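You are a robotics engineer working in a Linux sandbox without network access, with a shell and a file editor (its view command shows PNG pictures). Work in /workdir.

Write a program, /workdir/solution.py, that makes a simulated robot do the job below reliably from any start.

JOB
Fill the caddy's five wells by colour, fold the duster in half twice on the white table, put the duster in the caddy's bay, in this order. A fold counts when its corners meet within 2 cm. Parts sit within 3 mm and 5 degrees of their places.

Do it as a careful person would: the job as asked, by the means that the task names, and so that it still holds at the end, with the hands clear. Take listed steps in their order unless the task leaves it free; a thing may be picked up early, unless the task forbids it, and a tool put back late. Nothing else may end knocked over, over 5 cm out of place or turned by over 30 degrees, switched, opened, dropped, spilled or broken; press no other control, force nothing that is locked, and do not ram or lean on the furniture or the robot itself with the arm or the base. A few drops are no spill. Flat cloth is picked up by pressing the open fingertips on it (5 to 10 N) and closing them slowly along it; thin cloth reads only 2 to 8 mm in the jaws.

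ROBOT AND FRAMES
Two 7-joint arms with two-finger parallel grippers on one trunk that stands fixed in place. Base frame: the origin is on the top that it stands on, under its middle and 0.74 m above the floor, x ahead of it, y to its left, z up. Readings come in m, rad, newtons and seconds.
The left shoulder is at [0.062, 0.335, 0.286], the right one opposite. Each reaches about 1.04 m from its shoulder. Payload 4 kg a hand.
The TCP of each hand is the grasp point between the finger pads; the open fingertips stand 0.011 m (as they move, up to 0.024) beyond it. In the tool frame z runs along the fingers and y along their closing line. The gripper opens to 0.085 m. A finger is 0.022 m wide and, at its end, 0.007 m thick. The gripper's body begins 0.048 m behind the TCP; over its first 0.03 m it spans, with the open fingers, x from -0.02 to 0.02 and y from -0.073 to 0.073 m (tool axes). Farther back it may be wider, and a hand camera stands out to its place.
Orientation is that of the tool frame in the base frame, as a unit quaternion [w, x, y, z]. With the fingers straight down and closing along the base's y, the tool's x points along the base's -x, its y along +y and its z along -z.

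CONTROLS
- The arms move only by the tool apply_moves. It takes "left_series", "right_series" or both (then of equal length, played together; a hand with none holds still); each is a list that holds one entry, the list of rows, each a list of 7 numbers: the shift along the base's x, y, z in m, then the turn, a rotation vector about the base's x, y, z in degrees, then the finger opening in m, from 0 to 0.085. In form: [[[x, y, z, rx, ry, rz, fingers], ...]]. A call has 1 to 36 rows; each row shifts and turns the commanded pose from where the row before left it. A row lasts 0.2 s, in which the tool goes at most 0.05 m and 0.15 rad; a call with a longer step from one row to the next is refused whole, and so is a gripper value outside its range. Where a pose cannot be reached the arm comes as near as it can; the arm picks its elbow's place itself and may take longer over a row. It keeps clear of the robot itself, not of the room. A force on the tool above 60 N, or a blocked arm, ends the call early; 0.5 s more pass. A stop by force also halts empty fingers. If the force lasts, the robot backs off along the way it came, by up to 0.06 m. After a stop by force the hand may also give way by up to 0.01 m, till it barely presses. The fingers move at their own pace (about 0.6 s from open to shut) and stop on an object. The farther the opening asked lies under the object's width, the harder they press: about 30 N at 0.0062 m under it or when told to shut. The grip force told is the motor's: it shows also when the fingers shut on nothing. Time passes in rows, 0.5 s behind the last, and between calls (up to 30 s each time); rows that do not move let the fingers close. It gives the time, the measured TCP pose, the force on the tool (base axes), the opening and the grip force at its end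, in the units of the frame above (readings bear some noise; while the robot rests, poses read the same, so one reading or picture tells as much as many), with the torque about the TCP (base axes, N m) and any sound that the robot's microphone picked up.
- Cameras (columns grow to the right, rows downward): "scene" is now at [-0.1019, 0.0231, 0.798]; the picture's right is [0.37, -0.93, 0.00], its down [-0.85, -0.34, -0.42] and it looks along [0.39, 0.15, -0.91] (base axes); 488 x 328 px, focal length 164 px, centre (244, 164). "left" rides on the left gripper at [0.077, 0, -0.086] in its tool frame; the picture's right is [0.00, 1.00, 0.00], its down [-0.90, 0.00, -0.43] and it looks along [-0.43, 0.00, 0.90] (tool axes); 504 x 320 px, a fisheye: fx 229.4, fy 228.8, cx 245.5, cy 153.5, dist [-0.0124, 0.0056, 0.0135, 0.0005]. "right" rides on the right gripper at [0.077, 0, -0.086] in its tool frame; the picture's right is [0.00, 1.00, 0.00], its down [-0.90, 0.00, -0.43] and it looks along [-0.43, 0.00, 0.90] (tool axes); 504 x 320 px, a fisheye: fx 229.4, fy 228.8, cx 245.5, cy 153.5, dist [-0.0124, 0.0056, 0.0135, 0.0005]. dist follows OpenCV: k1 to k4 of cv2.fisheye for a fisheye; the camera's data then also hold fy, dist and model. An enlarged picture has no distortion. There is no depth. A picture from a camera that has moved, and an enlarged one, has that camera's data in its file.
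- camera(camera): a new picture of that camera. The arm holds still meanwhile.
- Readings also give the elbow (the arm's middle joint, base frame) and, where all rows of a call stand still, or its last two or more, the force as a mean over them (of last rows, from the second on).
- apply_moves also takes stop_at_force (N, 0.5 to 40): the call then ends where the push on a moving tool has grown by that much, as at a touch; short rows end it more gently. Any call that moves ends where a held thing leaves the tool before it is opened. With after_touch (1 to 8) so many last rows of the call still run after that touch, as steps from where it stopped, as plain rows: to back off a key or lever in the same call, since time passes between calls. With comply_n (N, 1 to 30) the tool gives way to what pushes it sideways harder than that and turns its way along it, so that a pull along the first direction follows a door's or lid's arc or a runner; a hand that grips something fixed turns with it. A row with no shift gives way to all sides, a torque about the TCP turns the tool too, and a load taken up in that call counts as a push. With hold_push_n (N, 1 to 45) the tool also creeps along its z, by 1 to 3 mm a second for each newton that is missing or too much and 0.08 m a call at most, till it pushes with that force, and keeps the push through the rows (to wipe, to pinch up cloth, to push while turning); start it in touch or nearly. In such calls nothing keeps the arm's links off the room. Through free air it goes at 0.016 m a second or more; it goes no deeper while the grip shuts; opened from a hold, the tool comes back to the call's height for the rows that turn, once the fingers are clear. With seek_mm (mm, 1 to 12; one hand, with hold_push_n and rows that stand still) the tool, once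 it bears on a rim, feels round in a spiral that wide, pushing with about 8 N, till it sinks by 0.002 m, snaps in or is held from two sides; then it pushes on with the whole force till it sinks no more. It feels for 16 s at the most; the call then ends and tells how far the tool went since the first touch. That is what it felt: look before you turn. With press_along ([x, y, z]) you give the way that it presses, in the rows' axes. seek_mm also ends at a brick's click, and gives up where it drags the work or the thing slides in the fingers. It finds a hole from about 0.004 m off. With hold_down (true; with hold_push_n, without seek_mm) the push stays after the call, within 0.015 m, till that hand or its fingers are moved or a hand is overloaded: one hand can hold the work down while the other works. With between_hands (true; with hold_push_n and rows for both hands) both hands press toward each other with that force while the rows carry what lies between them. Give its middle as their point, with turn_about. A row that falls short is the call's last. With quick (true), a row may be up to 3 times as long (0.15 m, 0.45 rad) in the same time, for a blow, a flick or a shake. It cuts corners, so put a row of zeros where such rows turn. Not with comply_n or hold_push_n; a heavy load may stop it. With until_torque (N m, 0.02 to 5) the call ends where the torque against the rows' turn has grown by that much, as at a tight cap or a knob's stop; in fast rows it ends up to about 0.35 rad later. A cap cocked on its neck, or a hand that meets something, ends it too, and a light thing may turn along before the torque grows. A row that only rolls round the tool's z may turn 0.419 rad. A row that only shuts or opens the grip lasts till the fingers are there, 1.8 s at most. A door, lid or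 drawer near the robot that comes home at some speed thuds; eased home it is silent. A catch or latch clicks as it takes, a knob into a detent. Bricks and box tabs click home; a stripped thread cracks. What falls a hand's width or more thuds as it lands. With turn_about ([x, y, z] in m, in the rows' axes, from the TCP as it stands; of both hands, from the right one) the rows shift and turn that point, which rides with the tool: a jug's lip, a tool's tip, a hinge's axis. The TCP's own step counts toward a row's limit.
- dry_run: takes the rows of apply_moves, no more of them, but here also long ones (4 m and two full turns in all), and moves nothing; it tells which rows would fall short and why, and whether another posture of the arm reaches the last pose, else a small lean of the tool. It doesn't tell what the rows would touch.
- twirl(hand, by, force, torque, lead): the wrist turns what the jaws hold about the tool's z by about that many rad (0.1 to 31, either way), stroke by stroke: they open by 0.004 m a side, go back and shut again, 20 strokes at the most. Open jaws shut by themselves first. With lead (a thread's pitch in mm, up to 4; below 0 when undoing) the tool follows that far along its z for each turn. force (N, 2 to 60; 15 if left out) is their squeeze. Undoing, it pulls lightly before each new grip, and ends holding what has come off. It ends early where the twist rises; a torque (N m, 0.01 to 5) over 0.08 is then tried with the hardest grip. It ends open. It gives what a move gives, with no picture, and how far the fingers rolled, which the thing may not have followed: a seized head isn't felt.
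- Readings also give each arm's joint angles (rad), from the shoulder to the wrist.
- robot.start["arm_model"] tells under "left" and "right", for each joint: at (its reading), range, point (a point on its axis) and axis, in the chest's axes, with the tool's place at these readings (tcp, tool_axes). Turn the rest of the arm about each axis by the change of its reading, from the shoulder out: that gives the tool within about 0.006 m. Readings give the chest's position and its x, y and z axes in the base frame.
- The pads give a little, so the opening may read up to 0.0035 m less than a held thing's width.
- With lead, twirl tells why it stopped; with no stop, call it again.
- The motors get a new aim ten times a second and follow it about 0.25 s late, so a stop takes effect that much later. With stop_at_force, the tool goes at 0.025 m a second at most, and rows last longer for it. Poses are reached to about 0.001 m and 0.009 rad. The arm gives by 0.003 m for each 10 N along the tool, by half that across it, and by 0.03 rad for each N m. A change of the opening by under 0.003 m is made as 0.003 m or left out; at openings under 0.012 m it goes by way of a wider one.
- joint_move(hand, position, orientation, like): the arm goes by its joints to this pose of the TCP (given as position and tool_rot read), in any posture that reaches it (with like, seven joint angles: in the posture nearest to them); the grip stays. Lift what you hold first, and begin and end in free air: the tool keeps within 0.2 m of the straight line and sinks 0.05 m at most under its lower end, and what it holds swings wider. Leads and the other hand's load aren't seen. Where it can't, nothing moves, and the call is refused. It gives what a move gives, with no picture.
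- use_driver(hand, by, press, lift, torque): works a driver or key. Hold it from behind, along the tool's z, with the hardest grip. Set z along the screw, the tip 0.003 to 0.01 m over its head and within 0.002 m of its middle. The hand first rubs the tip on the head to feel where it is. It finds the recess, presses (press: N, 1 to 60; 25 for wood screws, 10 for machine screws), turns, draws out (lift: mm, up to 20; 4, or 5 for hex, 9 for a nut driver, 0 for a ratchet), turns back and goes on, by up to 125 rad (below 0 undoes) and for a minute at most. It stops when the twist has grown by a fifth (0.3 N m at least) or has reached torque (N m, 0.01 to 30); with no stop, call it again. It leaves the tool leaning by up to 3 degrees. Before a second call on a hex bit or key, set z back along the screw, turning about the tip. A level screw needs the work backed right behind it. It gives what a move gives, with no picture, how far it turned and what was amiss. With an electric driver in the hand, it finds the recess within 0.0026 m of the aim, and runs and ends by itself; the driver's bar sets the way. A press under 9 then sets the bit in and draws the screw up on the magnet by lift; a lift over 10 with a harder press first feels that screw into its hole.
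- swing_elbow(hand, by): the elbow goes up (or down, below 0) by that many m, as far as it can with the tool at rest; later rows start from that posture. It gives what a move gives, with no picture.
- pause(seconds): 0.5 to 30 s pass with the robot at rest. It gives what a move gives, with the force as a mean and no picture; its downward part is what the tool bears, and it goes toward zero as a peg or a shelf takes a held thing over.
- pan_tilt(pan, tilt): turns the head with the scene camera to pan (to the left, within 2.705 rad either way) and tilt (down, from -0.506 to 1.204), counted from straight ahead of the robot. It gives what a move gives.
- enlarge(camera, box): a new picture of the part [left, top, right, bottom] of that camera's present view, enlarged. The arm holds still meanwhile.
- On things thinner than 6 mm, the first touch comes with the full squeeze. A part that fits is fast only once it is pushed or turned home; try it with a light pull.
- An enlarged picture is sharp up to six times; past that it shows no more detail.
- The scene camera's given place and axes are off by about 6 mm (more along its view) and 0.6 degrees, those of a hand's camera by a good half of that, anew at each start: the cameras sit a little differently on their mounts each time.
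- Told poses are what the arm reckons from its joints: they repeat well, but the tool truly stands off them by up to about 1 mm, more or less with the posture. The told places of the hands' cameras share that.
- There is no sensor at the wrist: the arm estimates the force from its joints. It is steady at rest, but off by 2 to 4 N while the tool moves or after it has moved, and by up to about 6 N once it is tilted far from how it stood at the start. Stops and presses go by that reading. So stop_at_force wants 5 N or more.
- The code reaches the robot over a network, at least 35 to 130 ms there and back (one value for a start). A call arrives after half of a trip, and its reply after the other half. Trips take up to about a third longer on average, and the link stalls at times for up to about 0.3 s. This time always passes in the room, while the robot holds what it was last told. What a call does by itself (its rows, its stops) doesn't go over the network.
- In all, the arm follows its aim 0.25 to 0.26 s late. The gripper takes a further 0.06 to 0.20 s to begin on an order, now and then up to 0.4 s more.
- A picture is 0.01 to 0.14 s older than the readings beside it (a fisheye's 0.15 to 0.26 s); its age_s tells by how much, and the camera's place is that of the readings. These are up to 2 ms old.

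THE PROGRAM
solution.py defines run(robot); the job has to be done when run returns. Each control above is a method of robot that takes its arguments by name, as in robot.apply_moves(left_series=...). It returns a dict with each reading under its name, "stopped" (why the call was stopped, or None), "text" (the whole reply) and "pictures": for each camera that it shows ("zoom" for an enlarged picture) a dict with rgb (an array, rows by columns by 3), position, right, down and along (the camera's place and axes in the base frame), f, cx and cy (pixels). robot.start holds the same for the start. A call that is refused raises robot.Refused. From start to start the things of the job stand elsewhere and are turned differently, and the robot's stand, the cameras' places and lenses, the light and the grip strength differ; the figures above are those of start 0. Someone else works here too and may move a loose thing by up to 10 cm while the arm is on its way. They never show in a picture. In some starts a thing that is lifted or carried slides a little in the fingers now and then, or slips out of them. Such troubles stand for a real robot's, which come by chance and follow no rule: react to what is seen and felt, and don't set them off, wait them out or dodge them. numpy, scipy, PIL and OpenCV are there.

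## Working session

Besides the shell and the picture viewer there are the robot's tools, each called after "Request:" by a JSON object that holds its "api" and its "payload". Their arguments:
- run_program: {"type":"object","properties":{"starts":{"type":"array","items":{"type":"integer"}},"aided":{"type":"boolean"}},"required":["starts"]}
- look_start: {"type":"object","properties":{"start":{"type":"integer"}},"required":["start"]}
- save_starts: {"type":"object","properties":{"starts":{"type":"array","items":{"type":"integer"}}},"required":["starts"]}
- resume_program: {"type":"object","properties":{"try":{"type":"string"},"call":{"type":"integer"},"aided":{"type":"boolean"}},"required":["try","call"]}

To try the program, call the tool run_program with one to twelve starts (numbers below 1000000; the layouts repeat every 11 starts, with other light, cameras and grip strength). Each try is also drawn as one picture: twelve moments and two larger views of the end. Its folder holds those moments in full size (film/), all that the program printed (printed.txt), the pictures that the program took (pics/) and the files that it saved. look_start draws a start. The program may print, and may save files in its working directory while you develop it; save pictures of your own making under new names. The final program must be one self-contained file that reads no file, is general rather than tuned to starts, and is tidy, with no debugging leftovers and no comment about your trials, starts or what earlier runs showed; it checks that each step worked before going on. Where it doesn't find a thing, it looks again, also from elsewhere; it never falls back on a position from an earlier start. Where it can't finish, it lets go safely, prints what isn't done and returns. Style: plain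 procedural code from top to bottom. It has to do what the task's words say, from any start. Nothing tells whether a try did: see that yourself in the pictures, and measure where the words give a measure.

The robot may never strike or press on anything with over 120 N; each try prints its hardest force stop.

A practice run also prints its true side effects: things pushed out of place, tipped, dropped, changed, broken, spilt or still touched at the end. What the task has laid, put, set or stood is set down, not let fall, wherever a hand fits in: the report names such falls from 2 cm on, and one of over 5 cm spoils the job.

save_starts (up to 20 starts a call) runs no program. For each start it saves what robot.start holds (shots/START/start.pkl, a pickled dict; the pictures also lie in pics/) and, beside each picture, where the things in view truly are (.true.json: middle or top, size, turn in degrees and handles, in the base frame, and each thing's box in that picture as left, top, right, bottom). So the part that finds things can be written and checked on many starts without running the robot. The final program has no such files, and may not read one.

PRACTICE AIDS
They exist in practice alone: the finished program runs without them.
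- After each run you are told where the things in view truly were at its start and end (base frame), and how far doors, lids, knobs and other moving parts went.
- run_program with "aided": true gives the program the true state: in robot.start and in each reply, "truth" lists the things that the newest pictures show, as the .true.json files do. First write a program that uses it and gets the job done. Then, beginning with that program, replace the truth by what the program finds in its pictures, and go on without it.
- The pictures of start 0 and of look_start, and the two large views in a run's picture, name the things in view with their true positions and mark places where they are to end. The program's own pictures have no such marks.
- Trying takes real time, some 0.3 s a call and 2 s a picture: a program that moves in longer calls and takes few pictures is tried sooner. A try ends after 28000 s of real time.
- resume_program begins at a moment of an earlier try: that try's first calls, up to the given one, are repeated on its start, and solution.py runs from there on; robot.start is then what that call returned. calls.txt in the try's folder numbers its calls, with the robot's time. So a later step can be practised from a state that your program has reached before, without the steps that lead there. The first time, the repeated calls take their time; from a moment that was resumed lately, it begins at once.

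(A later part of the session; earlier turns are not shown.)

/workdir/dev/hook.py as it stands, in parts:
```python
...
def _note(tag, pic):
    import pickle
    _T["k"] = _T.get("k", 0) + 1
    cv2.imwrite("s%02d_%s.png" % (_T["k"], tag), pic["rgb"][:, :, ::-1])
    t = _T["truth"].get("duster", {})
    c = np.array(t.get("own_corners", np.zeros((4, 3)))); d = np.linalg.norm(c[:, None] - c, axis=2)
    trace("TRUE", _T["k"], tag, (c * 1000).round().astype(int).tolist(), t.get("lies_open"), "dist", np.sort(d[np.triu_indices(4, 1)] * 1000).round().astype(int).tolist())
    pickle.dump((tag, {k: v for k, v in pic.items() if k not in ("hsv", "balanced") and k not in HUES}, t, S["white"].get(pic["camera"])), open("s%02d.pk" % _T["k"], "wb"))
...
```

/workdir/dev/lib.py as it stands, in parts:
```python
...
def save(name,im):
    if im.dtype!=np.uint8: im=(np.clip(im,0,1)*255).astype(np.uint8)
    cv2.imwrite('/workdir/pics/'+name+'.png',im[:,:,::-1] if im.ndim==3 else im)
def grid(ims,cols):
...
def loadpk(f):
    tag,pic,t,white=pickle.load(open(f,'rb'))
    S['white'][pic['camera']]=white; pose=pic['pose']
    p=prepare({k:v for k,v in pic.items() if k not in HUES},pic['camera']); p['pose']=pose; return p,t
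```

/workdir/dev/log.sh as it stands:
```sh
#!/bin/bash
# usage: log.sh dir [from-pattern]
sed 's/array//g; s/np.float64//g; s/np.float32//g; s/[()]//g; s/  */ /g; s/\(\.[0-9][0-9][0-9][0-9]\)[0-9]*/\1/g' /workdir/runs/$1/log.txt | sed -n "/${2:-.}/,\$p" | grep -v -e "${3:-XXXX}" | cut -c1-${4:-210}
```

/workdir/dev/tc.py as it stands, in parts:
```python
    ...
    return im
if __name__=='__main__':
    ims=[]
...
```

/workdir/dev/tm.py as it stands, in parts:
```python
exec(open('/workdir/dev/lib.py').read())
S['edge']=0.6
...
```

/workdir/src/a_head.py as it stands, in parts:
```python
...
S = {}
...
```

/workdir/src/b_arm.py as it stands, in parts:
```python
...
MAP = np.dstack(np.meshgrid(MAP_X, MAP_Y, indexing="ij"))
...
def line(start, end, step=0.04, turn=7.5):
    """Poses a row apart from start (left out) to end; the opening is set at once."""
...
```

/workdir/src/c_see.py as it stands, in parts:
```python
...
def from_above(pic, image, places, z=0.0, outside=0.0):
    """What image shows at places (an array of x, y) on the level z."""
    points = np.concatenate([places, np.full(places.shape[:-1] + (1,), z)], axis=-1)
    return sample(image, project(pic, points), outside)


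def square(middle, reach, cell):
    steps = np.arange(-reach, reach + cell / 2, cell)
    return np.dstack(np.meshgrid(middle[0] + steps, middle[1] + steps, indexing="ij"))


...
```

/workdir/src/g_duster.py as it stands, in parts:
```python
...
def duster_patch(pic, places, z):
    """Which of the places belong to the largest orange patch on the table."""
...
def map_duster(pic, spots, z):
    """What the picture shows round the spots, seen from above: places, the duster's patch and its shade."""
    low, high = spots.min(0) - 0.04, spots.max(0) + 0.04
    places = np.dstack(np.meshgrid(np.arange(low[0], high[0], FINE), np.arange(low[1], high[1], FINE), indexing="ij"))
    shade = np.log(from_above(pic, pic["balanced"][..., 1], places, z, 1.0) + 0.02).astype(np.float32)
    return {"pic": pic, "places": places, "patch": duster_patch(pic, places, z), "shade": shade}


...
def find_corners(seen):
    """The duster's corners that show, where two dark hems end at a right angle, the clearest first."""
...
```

```bash
cd /workdir; cat > dev/tv.py <<'E'
exec(open('/workdir/dev/lib.py').read())
S['edge']=0.6
def draw(seen,t,cs,label,size=380):
    p=seen['pic']; mid=seen['places'][seen['patch']].mean(0)
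    places=square(mid,0.22,0.44/size)
    im=np.dstack([from_above(p,p['balanced'][...,k],places,0.002) for k in range(3)]); im=(np.clip(im,0,1)*255).astype(np.uint8).copy()
    px=lambda q: tuple(int(round(v)) for v in ((np.asarray(q)[:2]-places[0,0])/(0.44/size))[::-1])
    for k,q in enumerate(t.get('own_corners',[])): cv2.circle(im,px(q),6,(0,140,0),1); cv2.putText(im,str(k),(px(q)[0]+6,px(q)[1]+12),0,0.4,(0,120,0),1)
    for c in cs or []:
        cv2.line(im,px(c['tip']),px(c['tip']+c['inward']*c['depth']),(0,0,255),1); cv2.putText(im,'%d'%(c['clear']*100),px(c['tip']-0.012*c['inward']),0,0.4,(0,0,255),1)
    cv2.putText(im,label,(3,14),0,0.45,(0,0,0),1)
    return im
if __name__=='__main__':
    ims=[]; d=sys.argv[2]
    for k in range(int(sys.argv[3]),int(sys.argv[4])+1):
        p,t=loadpk('/workdir/runs/%s/s%02d.pk'%(d,k))
        spots=MAP[duster_patch(p,MAP,0.002)]
        if len(spots)<50: continue
        seen=map_duster(p,spots,0.002); cs=[c for c in find_corners(seen) if c['clear']>0.6]
        ims.append(draw(seen,t,cs,'%d %.2f'%(k,t.get('lies_open',0))))
    save('m',grid(ims,int(sys.argv[1])))
E
python3 dev/tv.py 4 065_start3 1 16
```

```text
(no output)
```

View /workdir/pics/m.png

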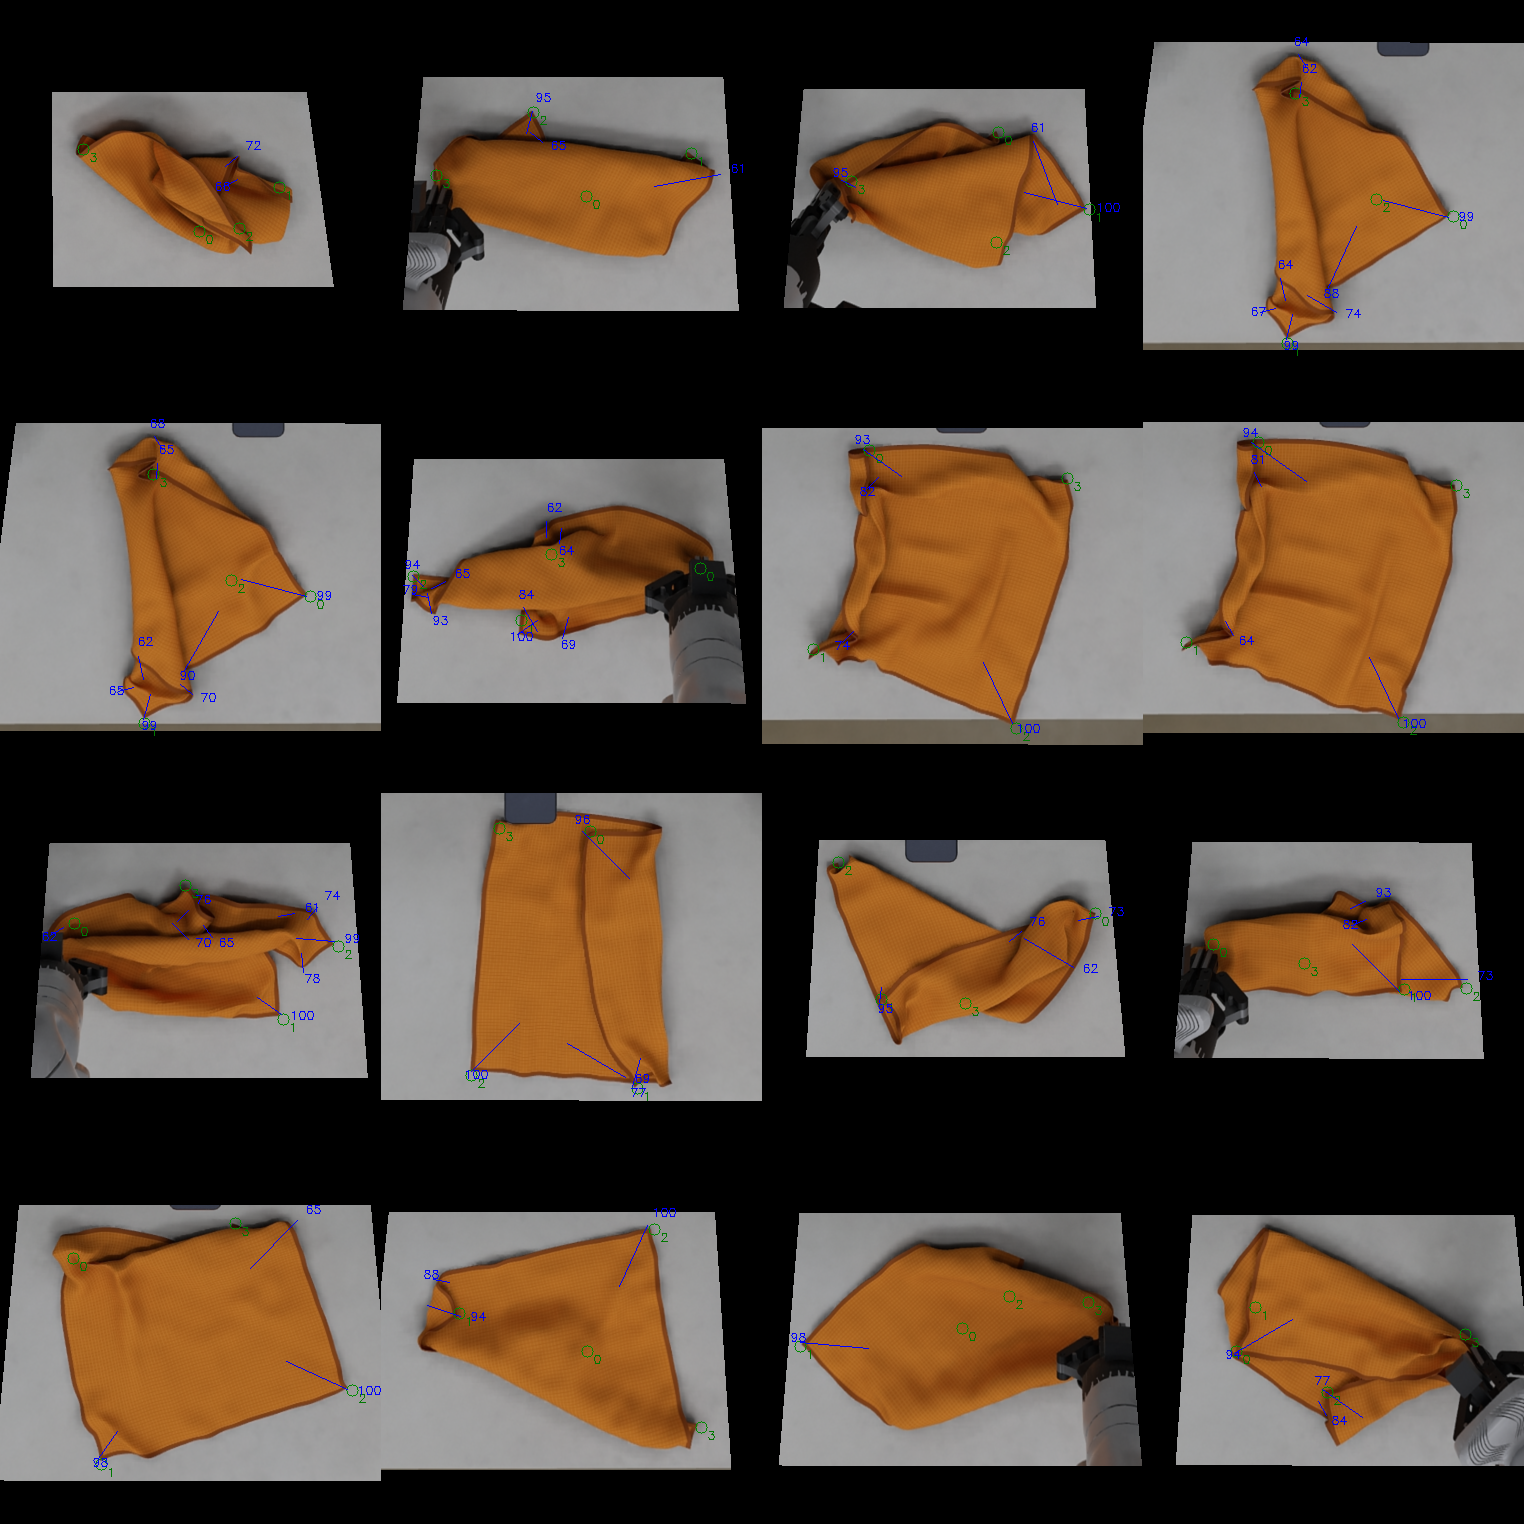

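```bash
cd /workdir; cat > dev/tw.py <<'E'
__name__='x'
exec(open('/workdir/dev/tv.py').read())
ims=[]
for spec in sys.argv[2:]:
    d,ks=spec.split(':'); 
    for part in ks.split(','):
      a,b=(part.split('-')+[part])[:2] if '-' in part else (part,part)
      for k in range(int(a),int(b)+1):
        p,t=loadpk('/workdir/runs/%s/s%02d.pk'%(d,k))
        spots=MAP[duster_patch(p,MAP,0.002)]
        if len(spots)<50: continue
        seen=map_duster(p,spots,0.002); cs=[c for c in find_corners(seen) if c['clear']>0.7]
        ims.append(draw(seen,t,cs,'',size=310)); cv2.putText(ims[-1],'%s %d %.2f'%(d[9:],k,t.get('lies_open',0)),(3,14),0,0.5,(0,255,255),1)
save('m',grid(ims,int(sys.argv[1])))
E
python3 dev/tw.py 6 065_start0:1-6 065_start2:1-6 065_start4:1-6 065_start6:1-6 065_start7:1-6
```

```text
(no output)
```

View /workdir/pics/m.png

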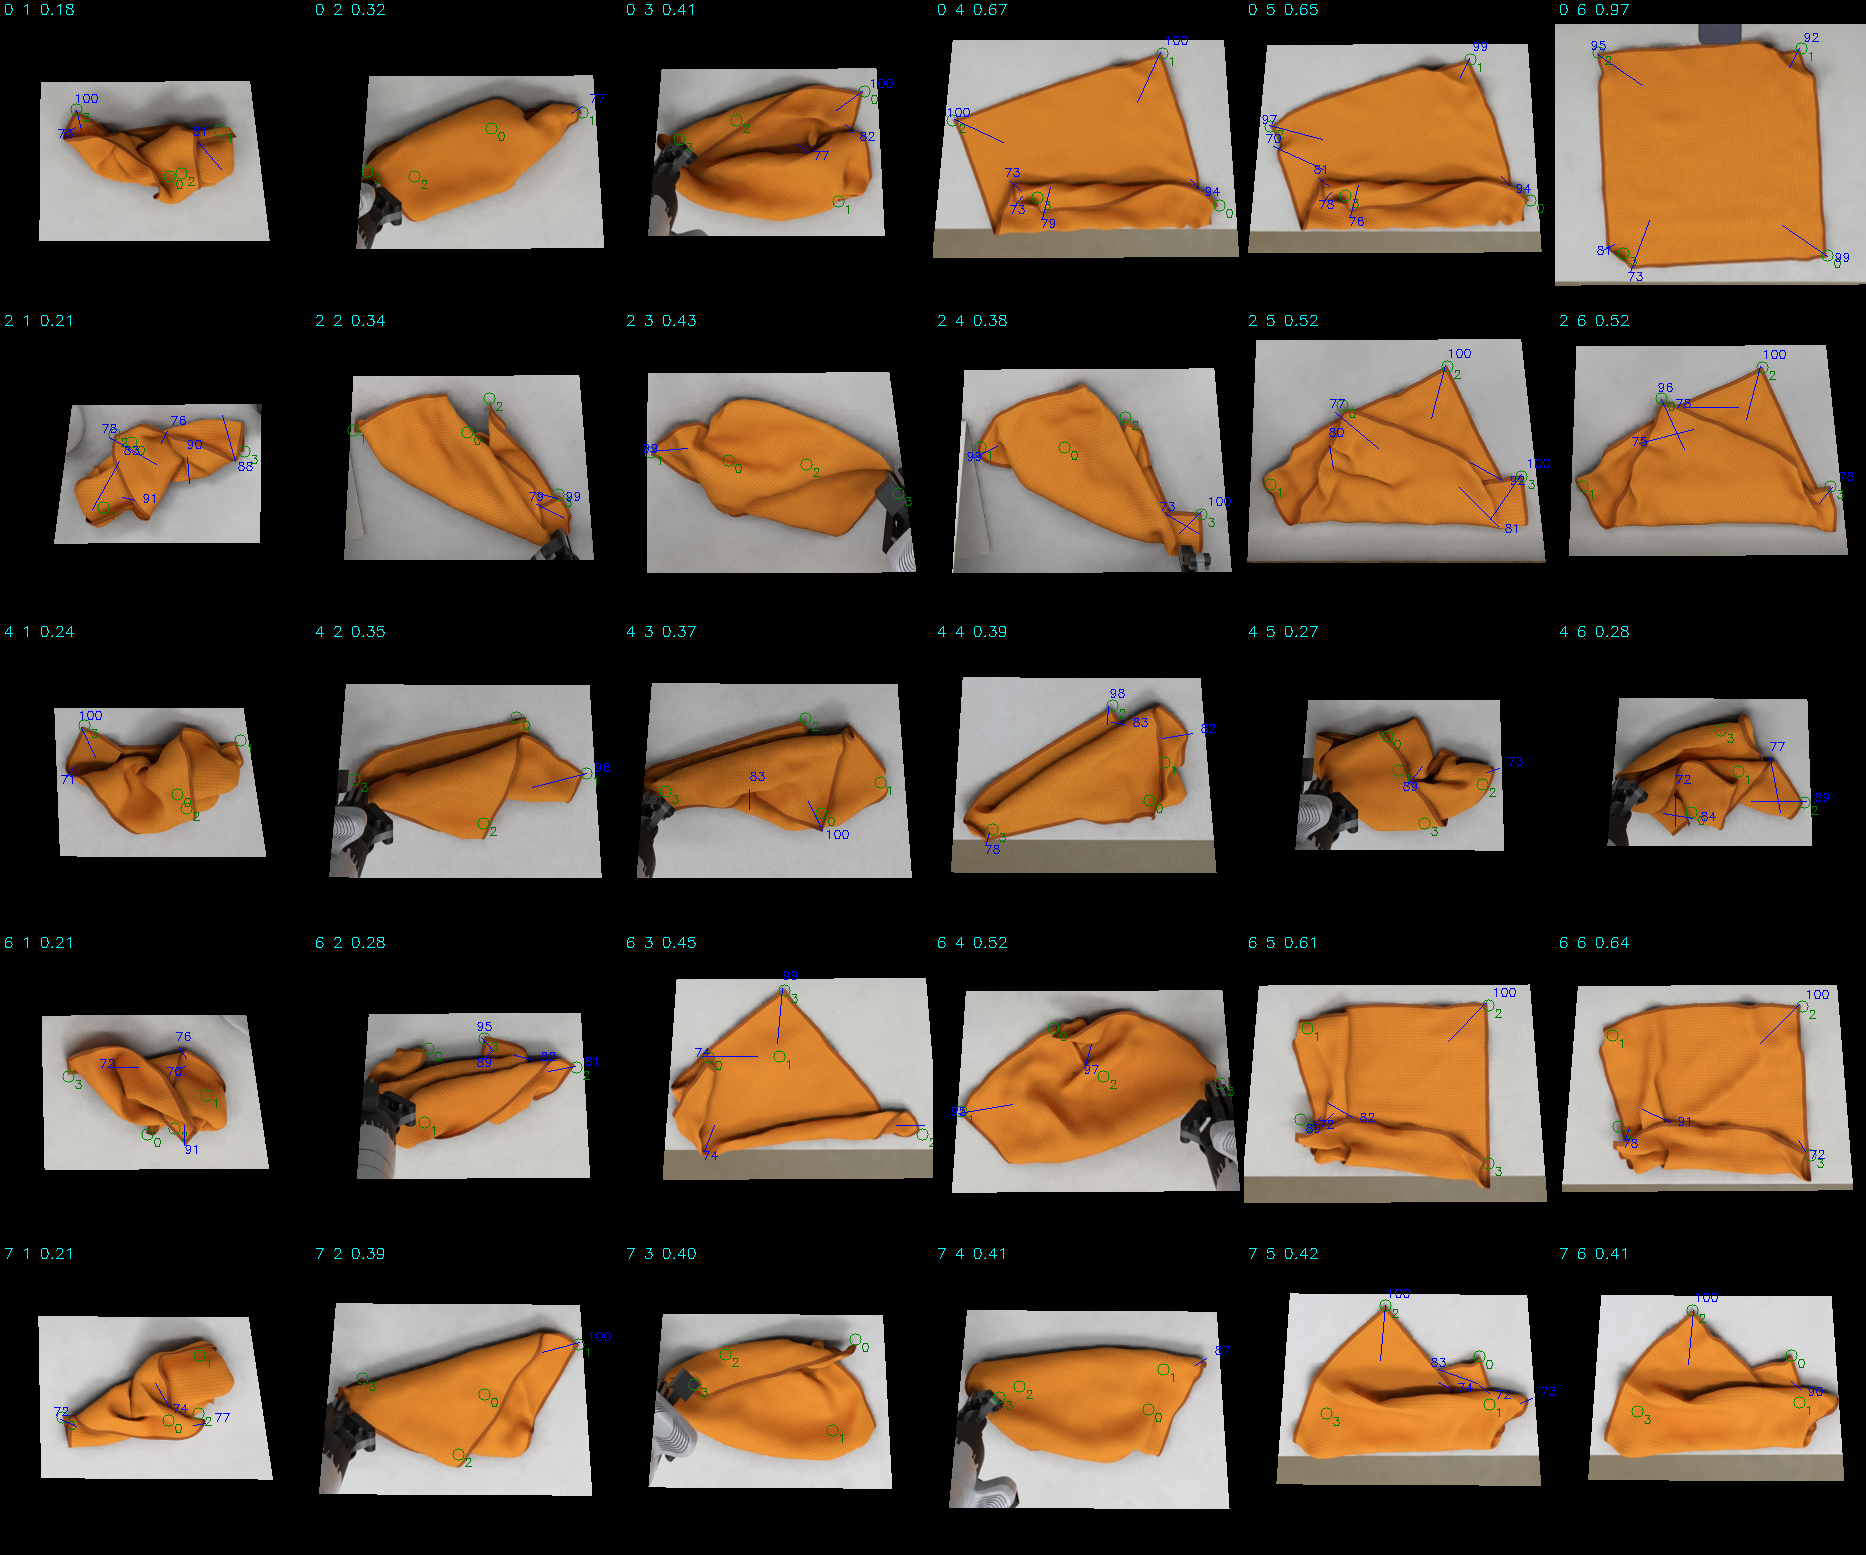

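```bash
cd /workdir; python3 dev/tw.py 6 065_start4:43-48 065_start6:19-24 065_start7:8-13 065_start8:8-11,13-14 065_start2:11-14,33-34; dev/log.sh 065_start4 "TRUE 44 " "corners\|unmoved" | head -24;  dev/log.sh 065_start6 "TRUE 20 " "corners\|unmoved" | head -22; dev/log.sh 065_start7 "TRUE 9 " "corners\|unmoved" | head -22; dev/log.sh 065_start8 "TRUE 8 " "corners\|unmoved" | head -42
```

```text
[930 1812s] TRUE 44 seen [[162, 146, 1], [171, -128, 7], [443, -167, 9], [442, 138, 19]] 0.93 dist [274, 275, 281, 305, 380, 421]
[930 1812s] plan 0.0529 90.0 [-1. -0.] [ 0.245 -0. ] {'left': [0., 0., 0.], 'right': [0., 0., 0.]}
[930 1812s] below 2
[933 1819s] DRY left hand would fall short: row 14, 15, 16 row 14: the arm would meet the other arm; short by 0.028 m and 0.017 rad; another posture of the arm reaches the last pose
[941 1831s] TRUE 45 seen [[162, 146, 1], [171, -128, 7], [443, -167, 9], [442, 138, 19]] 0.93 dist [274, 275, 281, 305, 380, 421]
[941 1831s] plan 0.0529 90.0 [-1. -0.] [ 0.245 -0. ] {'left': [0., 0., 0.], 'right': [0., 0., 0.]}
[941 1831s] below 2
[952 1856s] pinched ['left', 0.0256, 0.004, 'right', 0.0258, 0.0036]
[956 1867s] laid True [0.0024, 0.0024]
[969 1886s] TRUE 46 seen [[385, -154, 13], [364, -127, 21], [383, 155, 6], [379, 155, 1]] 0.5 dist [6, 35, 283, 283, 309, 309]
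[969 1886s] neat 1 [0.311 0.1504 0.3058 0.1411] 0.4991
[969 1886s] plan 0.0287 0.3712 [ 0. -1.] [ 0.315 -0.0725] {'left': [-179.038, 10. , 0. ], 'right': [0.962, 7. , 0. ]}
[980 1907s] STOP apply_moves stopped in row 3 right hand: the held thing left the tool; the commanded pose is now the measured one
[1001 1940s] TRUE 47 seen [[411, -147, 6], [402, -131, 24], [364, 165, 8], [363, 164, 1]] 0.5 dist [7, 26, 298, 299, 315, 316]
[1001 1940s] neat 1 [0.3099 0.15 0.3111 0.1469] 0.5028
[1001 1940s] plan 0.031 -9.7957 [ 0. -1.] [ 0.315 -0.0725] {'left': [-172.0682, 10. , 0. ], 'right': [7.9318, 7. , 0. ]}
[1009 1956s] pinched ['left', 0.0273, 0.0048]
[1015 1970s] clamp 0.0104 0.0044
[1020 1982s] laid True [0.004, 0.01]
[1034 2009s] TRUE 48 seen [[341, 108, 1], [373, 32, 4], [374, 83, 1], [330, 112, 1]] 0.28 dist [12, 41, 51, 53, 83, 91]
[1034 2009s] neat 2 [0.1519 0.1927 0.1517 0.1509] 0.2719
[1034 2009s] plan 0.0142 13.8813 [0. 1.] [0.315 0.175] {'left': [-13.8813, 0. , 0. ]}
[1042 2022s] pinched ['left', 0.027, 0.0032]
[1046 2036s] laid True [0.0032]
[600 1041s] TRUE 20 seen [[114, 143, 8], [144, -156, 20], [447, -146, 1], [406, 148, 13]] 0.97 dist [292, 297, 301, 304, 401, 441]
[600 1041s] plan 0.0259 -5.6353 [-1. -0.] [ 0.2 -0. ] {'right': [95.6353, 10. , 0. ], 'left': [-84.3647, 10. , 0. ]}
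[600 1041s] below 2
[621 1091s] STOP apply_moves stopped in row 3 right hand: the held thing left the tool; the commanded pose is now the measured one
[632 1108s] TRUE 21 seen [[96, 126, 5], [124, -167, 19], [426, -164, 1], [394, 138, 13]] 0.97 dist [295, 298, 303, 304, 407, 439]
[632 1108s] plan 0.0245 -3.7599 [-1. -0.] [ 0.2 -0. ] {'right': [93.7599, 10. , 0. ], 'left': [-86.2401, 10. , 0. ]}
[632 1108s] below 2
[643 1135s] pinched ['right', 0.0264, 0.0024, 'left', 0.0265, 0.006]
[647 1145s] laid True [0.0024, 0.0024]
[660 1166s] TRUE 22 seen [[337, 161, 1], [340, -153, 1], [338, -160, 5], [329, 143, 15]] 0.51 dist [8, 24, 297, 303, 314, 321]
[660 1166s] neat 1 [0.3092 0.1542 0.3163 0.1518] 0.5059
[660 1166s] plan 0.0703 -14.582 [0.2588 0.9659] [0.2888 0.07 ] {'right': [179.5437, 10. , 0. ], 'left': [-0.4563, 7. , 0. ]}
[692 1232s] TRUE 23 seen [[380, 166, 1], [340, -140, 1], [342, -137, 4], [381, 147, 15]] 0.49 dist [5, 24, 287, 290, 305, 309]
[692 1232s] neat 1 [0.3147 0.1529 0.2992 0.1479] 0.4856
[692 1232s] plan 0.0773 25.3494 [ 0.2588 -0.9659] [ 0.2888 -0.07 ] {'left': [-186.4053, 10. , 0. ], 'right': [-6.4053, 7. , 0. ]}
[700 1249s] pinched ['left', 0.0275, 0.0043]
[706 1262s] clamp 0.0024 0.0036
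[709 1276s] clamp 0.0048 0.0036
[714 1287s] laid True [0.0036, 0.0043]
[716 1290s] NOTE ['left hand out of reach, approached as far as the arm can: row 3 row 3: joint 6 at its end 1 is at the shoulder; short by 0.004 m and 0.0 rad']
[723 1303s] REFUSED joint_move it found no way there; nothing moved
[729 1316s] TRUE 24 seen [[262, 120, 1], [330, 78, 10], [336, 73, 1], [311, 78, 16]] 0.3 dist [12, 20, 30, 66, 80, 88]
[514 758s] TRUE 9 seen [[140, -153, 5], [349, -105, 1], [456, 140, 5], [174, 138, 1]] 0.84 dist [214, 267, 282, 293, 299, 431]
[514 758s] plan 0.0179 3.7221 [-1. -0.] [ 0.2 -0. ] {'right': [86.2779, 0. , 0. ], 'left': [-93.7221, 0. , 0. ]}
[514 758s] below 2
[546 826s] TRUE 10 seen [[120, -130, 7], [344, -102, 1], [454, 148, 7], [167, 157, 1]] 0.9 dist [226, 273, 287, 291, 314, 435]
[546 826s] plan 0.0832 80.1249 [-0.9659 0.2588] [0.2024 0.0181] {'left': [-5.1249, 0. , 0. ], 'right': [-5.1249, 0. , 0. ]}
[546 826s] below 2
[557 852s] pinched ['left', 0.0259, 0.0036, 'right', 0.0255, 0.0028]
[561 862s] laid True [0.0024, 0.0028]
[574 882s] TRUE 11 seen [[303, -168, 6], [360, 128, 4], [364, 150, 1], [288, -140, 4]] 0.51 dist [23, 32, 278, 300, 301, 324]
[574 882s] neat 1 [0.3125 0.153 0.3199 0.1446] 0.5096
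[574 882s] plan 0.0723 -0.8033 [0.2588 0.9659] [0.3038 0.07 ] {'right': [167.0045, 10. , 0. ], 'left': [-12.9955, 7. , 0. ]}
[606 944s] TRUE 12 seen [[327, -153, 6], [353, 158, 5], [351, 170, 1], [308, -128, 3]] 0.51 dist [13, 32, 290, 301, 312, 324]
[606 944s] neat 1 [0.3102 0.1544 0.3215 0.1436] 0.5054
[606 944s] plan 0.0697 21.0579 [ 0.2588 -0.9659] [ 0.2888 -0.07 ] {'left': [-185.5559, 10. , 0. ], 'right': [-5.5559, 7. , 0. ]}
[614 961s] pinched ['left', 0.0267, 0.0036]
[620 984s] clamp 0.0112 0.0036
[625 995s] laid True [0.0036, 0.0112]
[627 998s] NOTE ['left hand out of reach, approached as far as the arm can: row 4 row 4: joint 6 at its end 1 is at the shoulder; short by 0.013 m and 0.0 rad']
[639 1024s] TRUE 13 seen [[323, 84, 3], [310, 90, 6], [243, 110, 1], [243, 84, 1]] 0.29 dist [15, 26, 67, 70, 80, 84]
[639 1024s] plan 0.0169 5.0 [0. 1.] [0.27 0.175] {'left': [-5., 0., 0.]}
[647 1042s] pinched ['left', 0.0276, 0.0]
[655 1054s] TRUE 14 seen [[325, 88, 2], [310, 95, 4], [243, 121, 1], [245, 91, 1]] 0.29 dist [17, 30, 65, 72, 80, 88]
[388 619s] TRUE 8 seen [[540, -120, 4], [296, -147, 6], [231, 106, 1], [502, 113, 25]] 0.84 dist [237, 245, 261, 272, 332, 383]
[388 619s] plan 0.2751 62.4656 [0.2588 0.9659] [0.3931 0.0676] {'right': [102.5344, 0. , 0. ], 'left': [-77.4656, 0. , 0. ]}
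[388 619s] below 2
[411 676s] TRUE 9 seen [[556, -132, 2], [303, -150, 5], [250, 117, 1], [540, 139, 30]] 0.91 dist [254, 272, 273, 292, 375, 395]
[411 676s] plan 0.2762 66.5415 [0.2588 0.9659] [0.3931 0.0676] {'right': [98.4585, 0. , 0. ], 'left': [-81.5415, 0. , 0. ]}
[411 676s] below 2
[422 714s] pinched ['right', 0.0259, 0.0023, 'left', 0.0261, 0.0021]
[426 725s] laid True [0.0023, 0.0021]
[439 747s] TRUE 10 seen [[504, -116, 16], [502, -92, 6], [204, -5, 1], [276, 10, 1]] 0.5 dist [26, 74, 248, 261, 310, 320]
[439 747s] neat 1 [0.3069 0.118 0.3271 0.1662] 0.5061
[439 747s] plan 0.0929 106.2533 [1. 0.] [0.505 0. ] {'right': [-65., 0., 0.], 'left': [35., 0., 0.]}
[450 770s] pinched ['right', 0.0267, 0.0021, 'left', 0.0263, 0.0017]
[454 784s] laid True [0.0021, 0.0017]
[467 804s] TRUE 11 seen [[239, 167, 1], [534, 145, 1], [540, -146, 1], [282, -98, 12]] 0.94 dist [263, 269, 291, 296, 350, 434]
[467 804s] plan 0.1452 77.016 [-0.9659 0.2588] [0.2774 0.0181] {'left': [-182.016, 0. , 0. ], 'right': [-2.016, 0. , 0. ]}
[467 804s] below 2
[486 841s] NOTE ['right hand out of reach, approached as far as the arm can: row 6 row 6: joint 4, 6 at its end 1 is at the shoulder; short by 0.023 m and 0.0 rad']
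[487 844s] STOP joint_move stopped right hand: the force on the tool passed its limit at 60 N the readings are from after the stop; the commanded pose is now the measured on
[489 844s] TRUE 12 seen [[234, 177, 1], [550, 163, 2], [547, -136, 1], [288, -93, 12]] 0.97 dist [263, 276, 299, 316, 366, 443]
[489 844s] plan 0.145 76.2887 [-0.9659 0.2588] [0.2774 0.0181] {'left': [-181.2887, 0. , 0. ], 'right': [-1.2887, 0. , 0. ]}
[489 844s] below 2
[494 860s] NOTE ['left hand out of reach, approached as far as the arm can: row 2 row 2: the arm would meet the other arm; short by 0.017 m and 0.0 rad']
[496 862s] NOTE ['left hand out of reach, approached as far as the arm can: row 1 row 1: the arm would meet the other arm; short by 0.019 m and 0.0 rad']
[501 878s] TRUE 13 seen [[234, 177, 1], [550, 163, 2], [547, -136, 1], [288, -93, 12]] 0.97 dist [263, 276, 299, 316, 366, 443]
[501 878s] plan 0.145 76.289 [-0.9659 0.2588] [0.2774 0.0181] {'left': [-181.289, 0. , 0. ], 'right': [-1.289, 0. , 0. ]}
[501 878s] below 2
[512 908s] pinched ['left', 0.0256, 0.0023, 'right', 0.0256, 0.0023]
[516 919s] laid True [0.0023, 0.0023]
[529 942s] TRUE 14 seen [[365, -173, 9], [445, 134, 1], [449, 136, 2], [347, -108, 18]] 0.5 dist [5, 68, 262, 265, 317, 320]
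[529 942s] neat 1 [0.3088 0.1434 0.3237 0.1511] 0.5017
[529 942s] plan 0.0345 14.6849 [0. 1.] [0.405 0.0725] {'right': [164.1915, 10. , 0. ], 'left': [-15.8085, 7. , 0. ]}
[561 1003s] TRUE 15 seen [[370, -164, 11], [443, 142, 1], [447, 149, 2], [364, -129, 22]] 0.52 dist [8, 37, 283, 291, 315, 322]
[561 1003s] neat 1 [0.3151 0.15 0.3241 0.1559] 0.5137
[561 1003s] plan 0.0336 11.4637 [0. 1.] [0.405 0.0725] {'right': [167.303, 10. , 0. ], 'left': [-12.697, 7. , 0. ]}
[569 1024s] pinched ['right', 0.0265, 0.004]
[572 1029s] plan 0.0842 0.0 [ 0. -1.] [ 0.405 -0.115] {'right': [167.303, 10. , 0. ]}
[576 1044s] laid True [0.0036]
[582 1056s] TRUE 16 seen [[422, -63, 1], [422, 37, 10], [430, 32, 8], [454, -50, 1]] 0.23 dist [10, 35, 86, 93, 96, 100]
[582 1056s] plan 0.0919 -62.3741 [ 0. -1.] [ 0.405 -0.115] {'right': [62.3741, 0. , 0. ]}
[590 1076s] pinched ['right', 0.0275, 0.0057]
[594 1090s] laid True [0.0027]
[596 1090s] TRUE 17 seen [[456, -60, 1], [481, 4, 7], [501, -49, 1], [372, -66, 5]] 0.24 dist [46, 57, 69, 84, 130, 130]
```

View /workdir/pics/m.png

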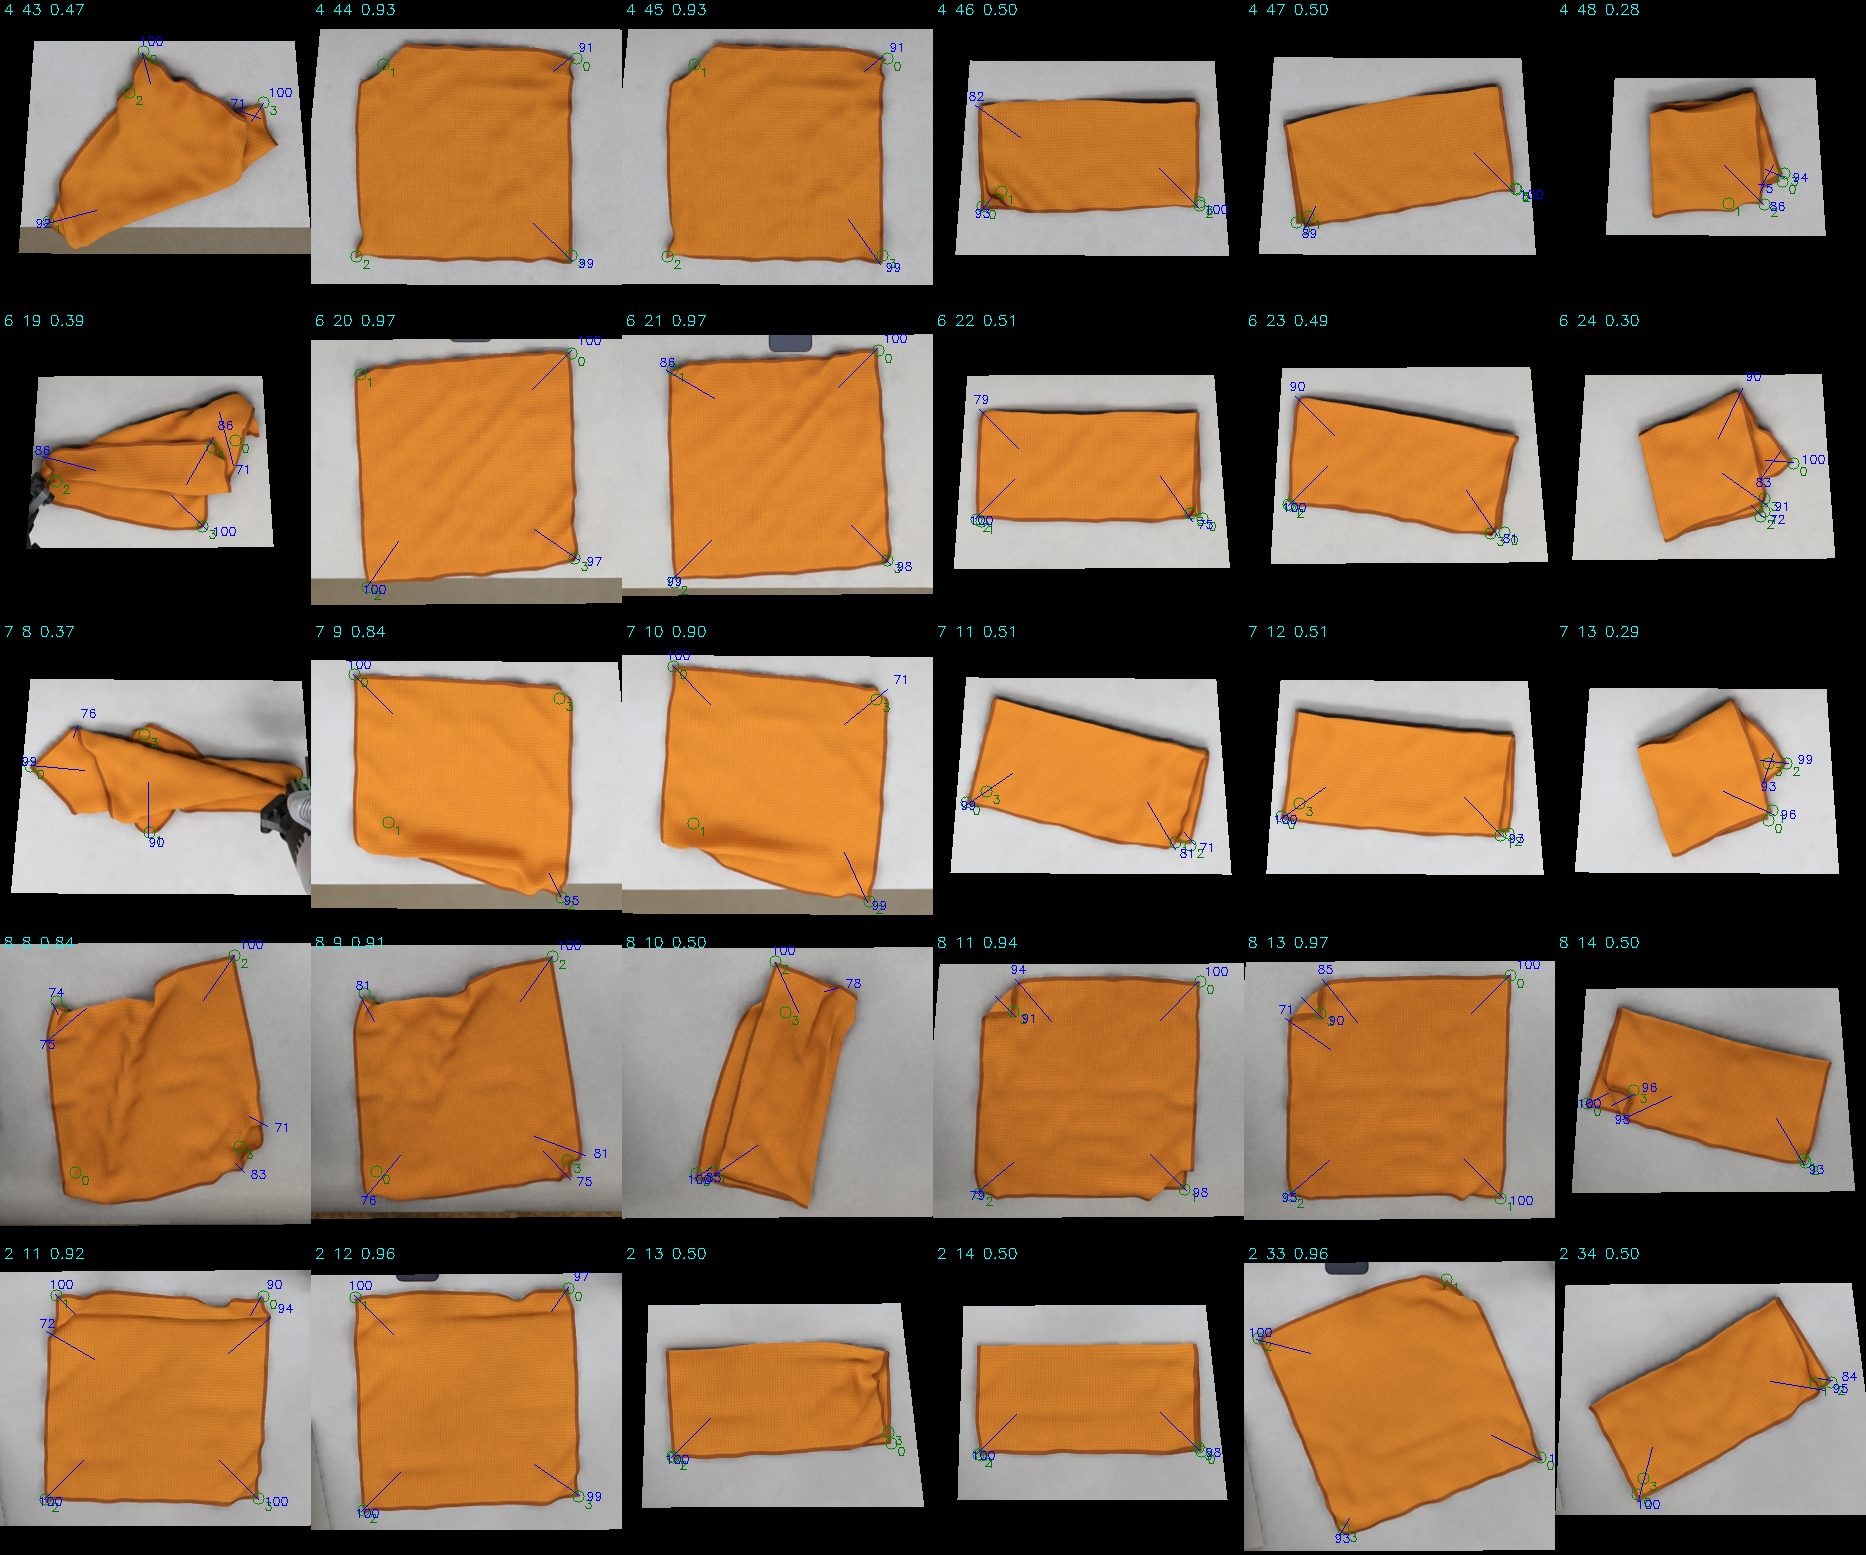

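```bash
cd /workdir; ls runs | sed 's/_start.*//' | uniq -c | awk '{printf "%s(%s) ",$2,$1}'; echo; for d in runs/0{1,2,3,4,5}*; do n=$(awk '/^def experiment/{f=1} /^# ---- practice only$/{f=0} f' $d/solution.py 2>/dev/null | wc -l); [ "$n" -gt 0 ] && echo -n "$(basename $d):$n "; done; echo; ls -la dev/*.py
```

```text
002(1) 003(1) 004(1) 005(1) 006(6) 007(3) 008(3) 009(6) 010(7) 011(1) 012(1) 013(1) 014(1) 015(1) 016(1) 017(1) 018(1) 019(1) 020(1) 021(1) 022(1) 023(1) 024(1) 025(1) 026(1) 027(1) 028(1) 029(1) 030(1) 031(1) 032(1) 033(1) 034(1) 035(1) 036(1) 037(1) 038(1) 039(1) 040(1) 041(1) 042(1) 043(1) 044(1) 045(1) 046(1) 047(1) 048(1) 049(1) 050(1) 051(1) 052(1) 053(1) 054(1) 055(1) 056(1) 057(1) 058(1) 059(1) 060(1) 061(1) 062(1) 063(1) 064(1) 065(11) 
011_start7:21 012_start4:21 013_start4:21 014_start4:25 015_start4:15 016_start4:15 017_start4:15 018_start4:14 019_start4:15 020_start4:15 021_start4:16 022_start4:13 023_start4:16 024_start4:10 025_start4:10 026_start4:16 027_start4:12 028_start4:13 029_start4:11 030_start4:18 031_start4:18 032_start4:4 033_start4:12 034_start4:4 035_start4:4 036_start4:10 037_start4:12 038_start4:4 039_start4:4 040_start4:17 041_start4:12 042_start4:25 043_start4:28 044_start4:28 045_start4:28 046_start4:24 047_start4:8 048_start4:8 049_start4:7 051_start4:4 052_start4:16 053_start4:13 054_start4:5 055_start4:5 056_start4:10 057_start4:18 058_start4:19 059_start4:19 
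-rw-r--r-- 1 agent agent  2003 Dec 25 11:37 dev/base.py
-rw-r--r-- 1 agent agent 13090 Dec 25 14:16 dev/c0.py
-rw-r--r-- 1 agent agent    36 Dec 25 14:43 dev/c1.py
-rw-r--r-- 1 agent agent  3313 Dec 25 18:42 dev/c2.py
-rw-r--r-- 1 agent agent  1383 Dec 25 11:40 dev/e1.py
-rw-r--r-- 1 agent agent   800 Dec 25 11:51 dev/e2.py
-rw-r--r-- 1 agent agent  3014 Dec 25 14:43 dev/hook.py
-rw-r--r-- 1 agent agent  1314 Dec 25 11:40 dev/kin.py
-rw-r--r-- 1 agent agent  1245 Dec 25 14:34 dev/lib.py
-rw-r--r-- 1 agent agent   726 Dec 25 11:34 dev/mont.py
-rw-r--r-- 1 agent agent   533 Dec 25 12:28 dev/moves.py
-rw-r--r-- 1 agent agent  2098 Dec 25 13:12 dev/resume.py
-rw-r--r-- 1 agent agent   812 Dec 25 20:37 dev/seq.py
-rw-r--r-- 1 agent agent  1373 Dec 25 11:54 dev/t1.py
-rw-r--r-- 1 agent agent  1406 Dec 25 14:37 dev/tc.py
-rw-r--r-- 1 agent agent   819 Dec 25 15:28 dev/tm.py
-rw-r--r-- 1 agent agent   527 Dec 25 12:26 dev/tp.py
-rw-r--r-- 1 agent agent  1282 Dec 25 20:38 dev/tv.py
-rw-r--r-- 1 agent agent   659 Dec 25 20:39 dev/tw.py
```

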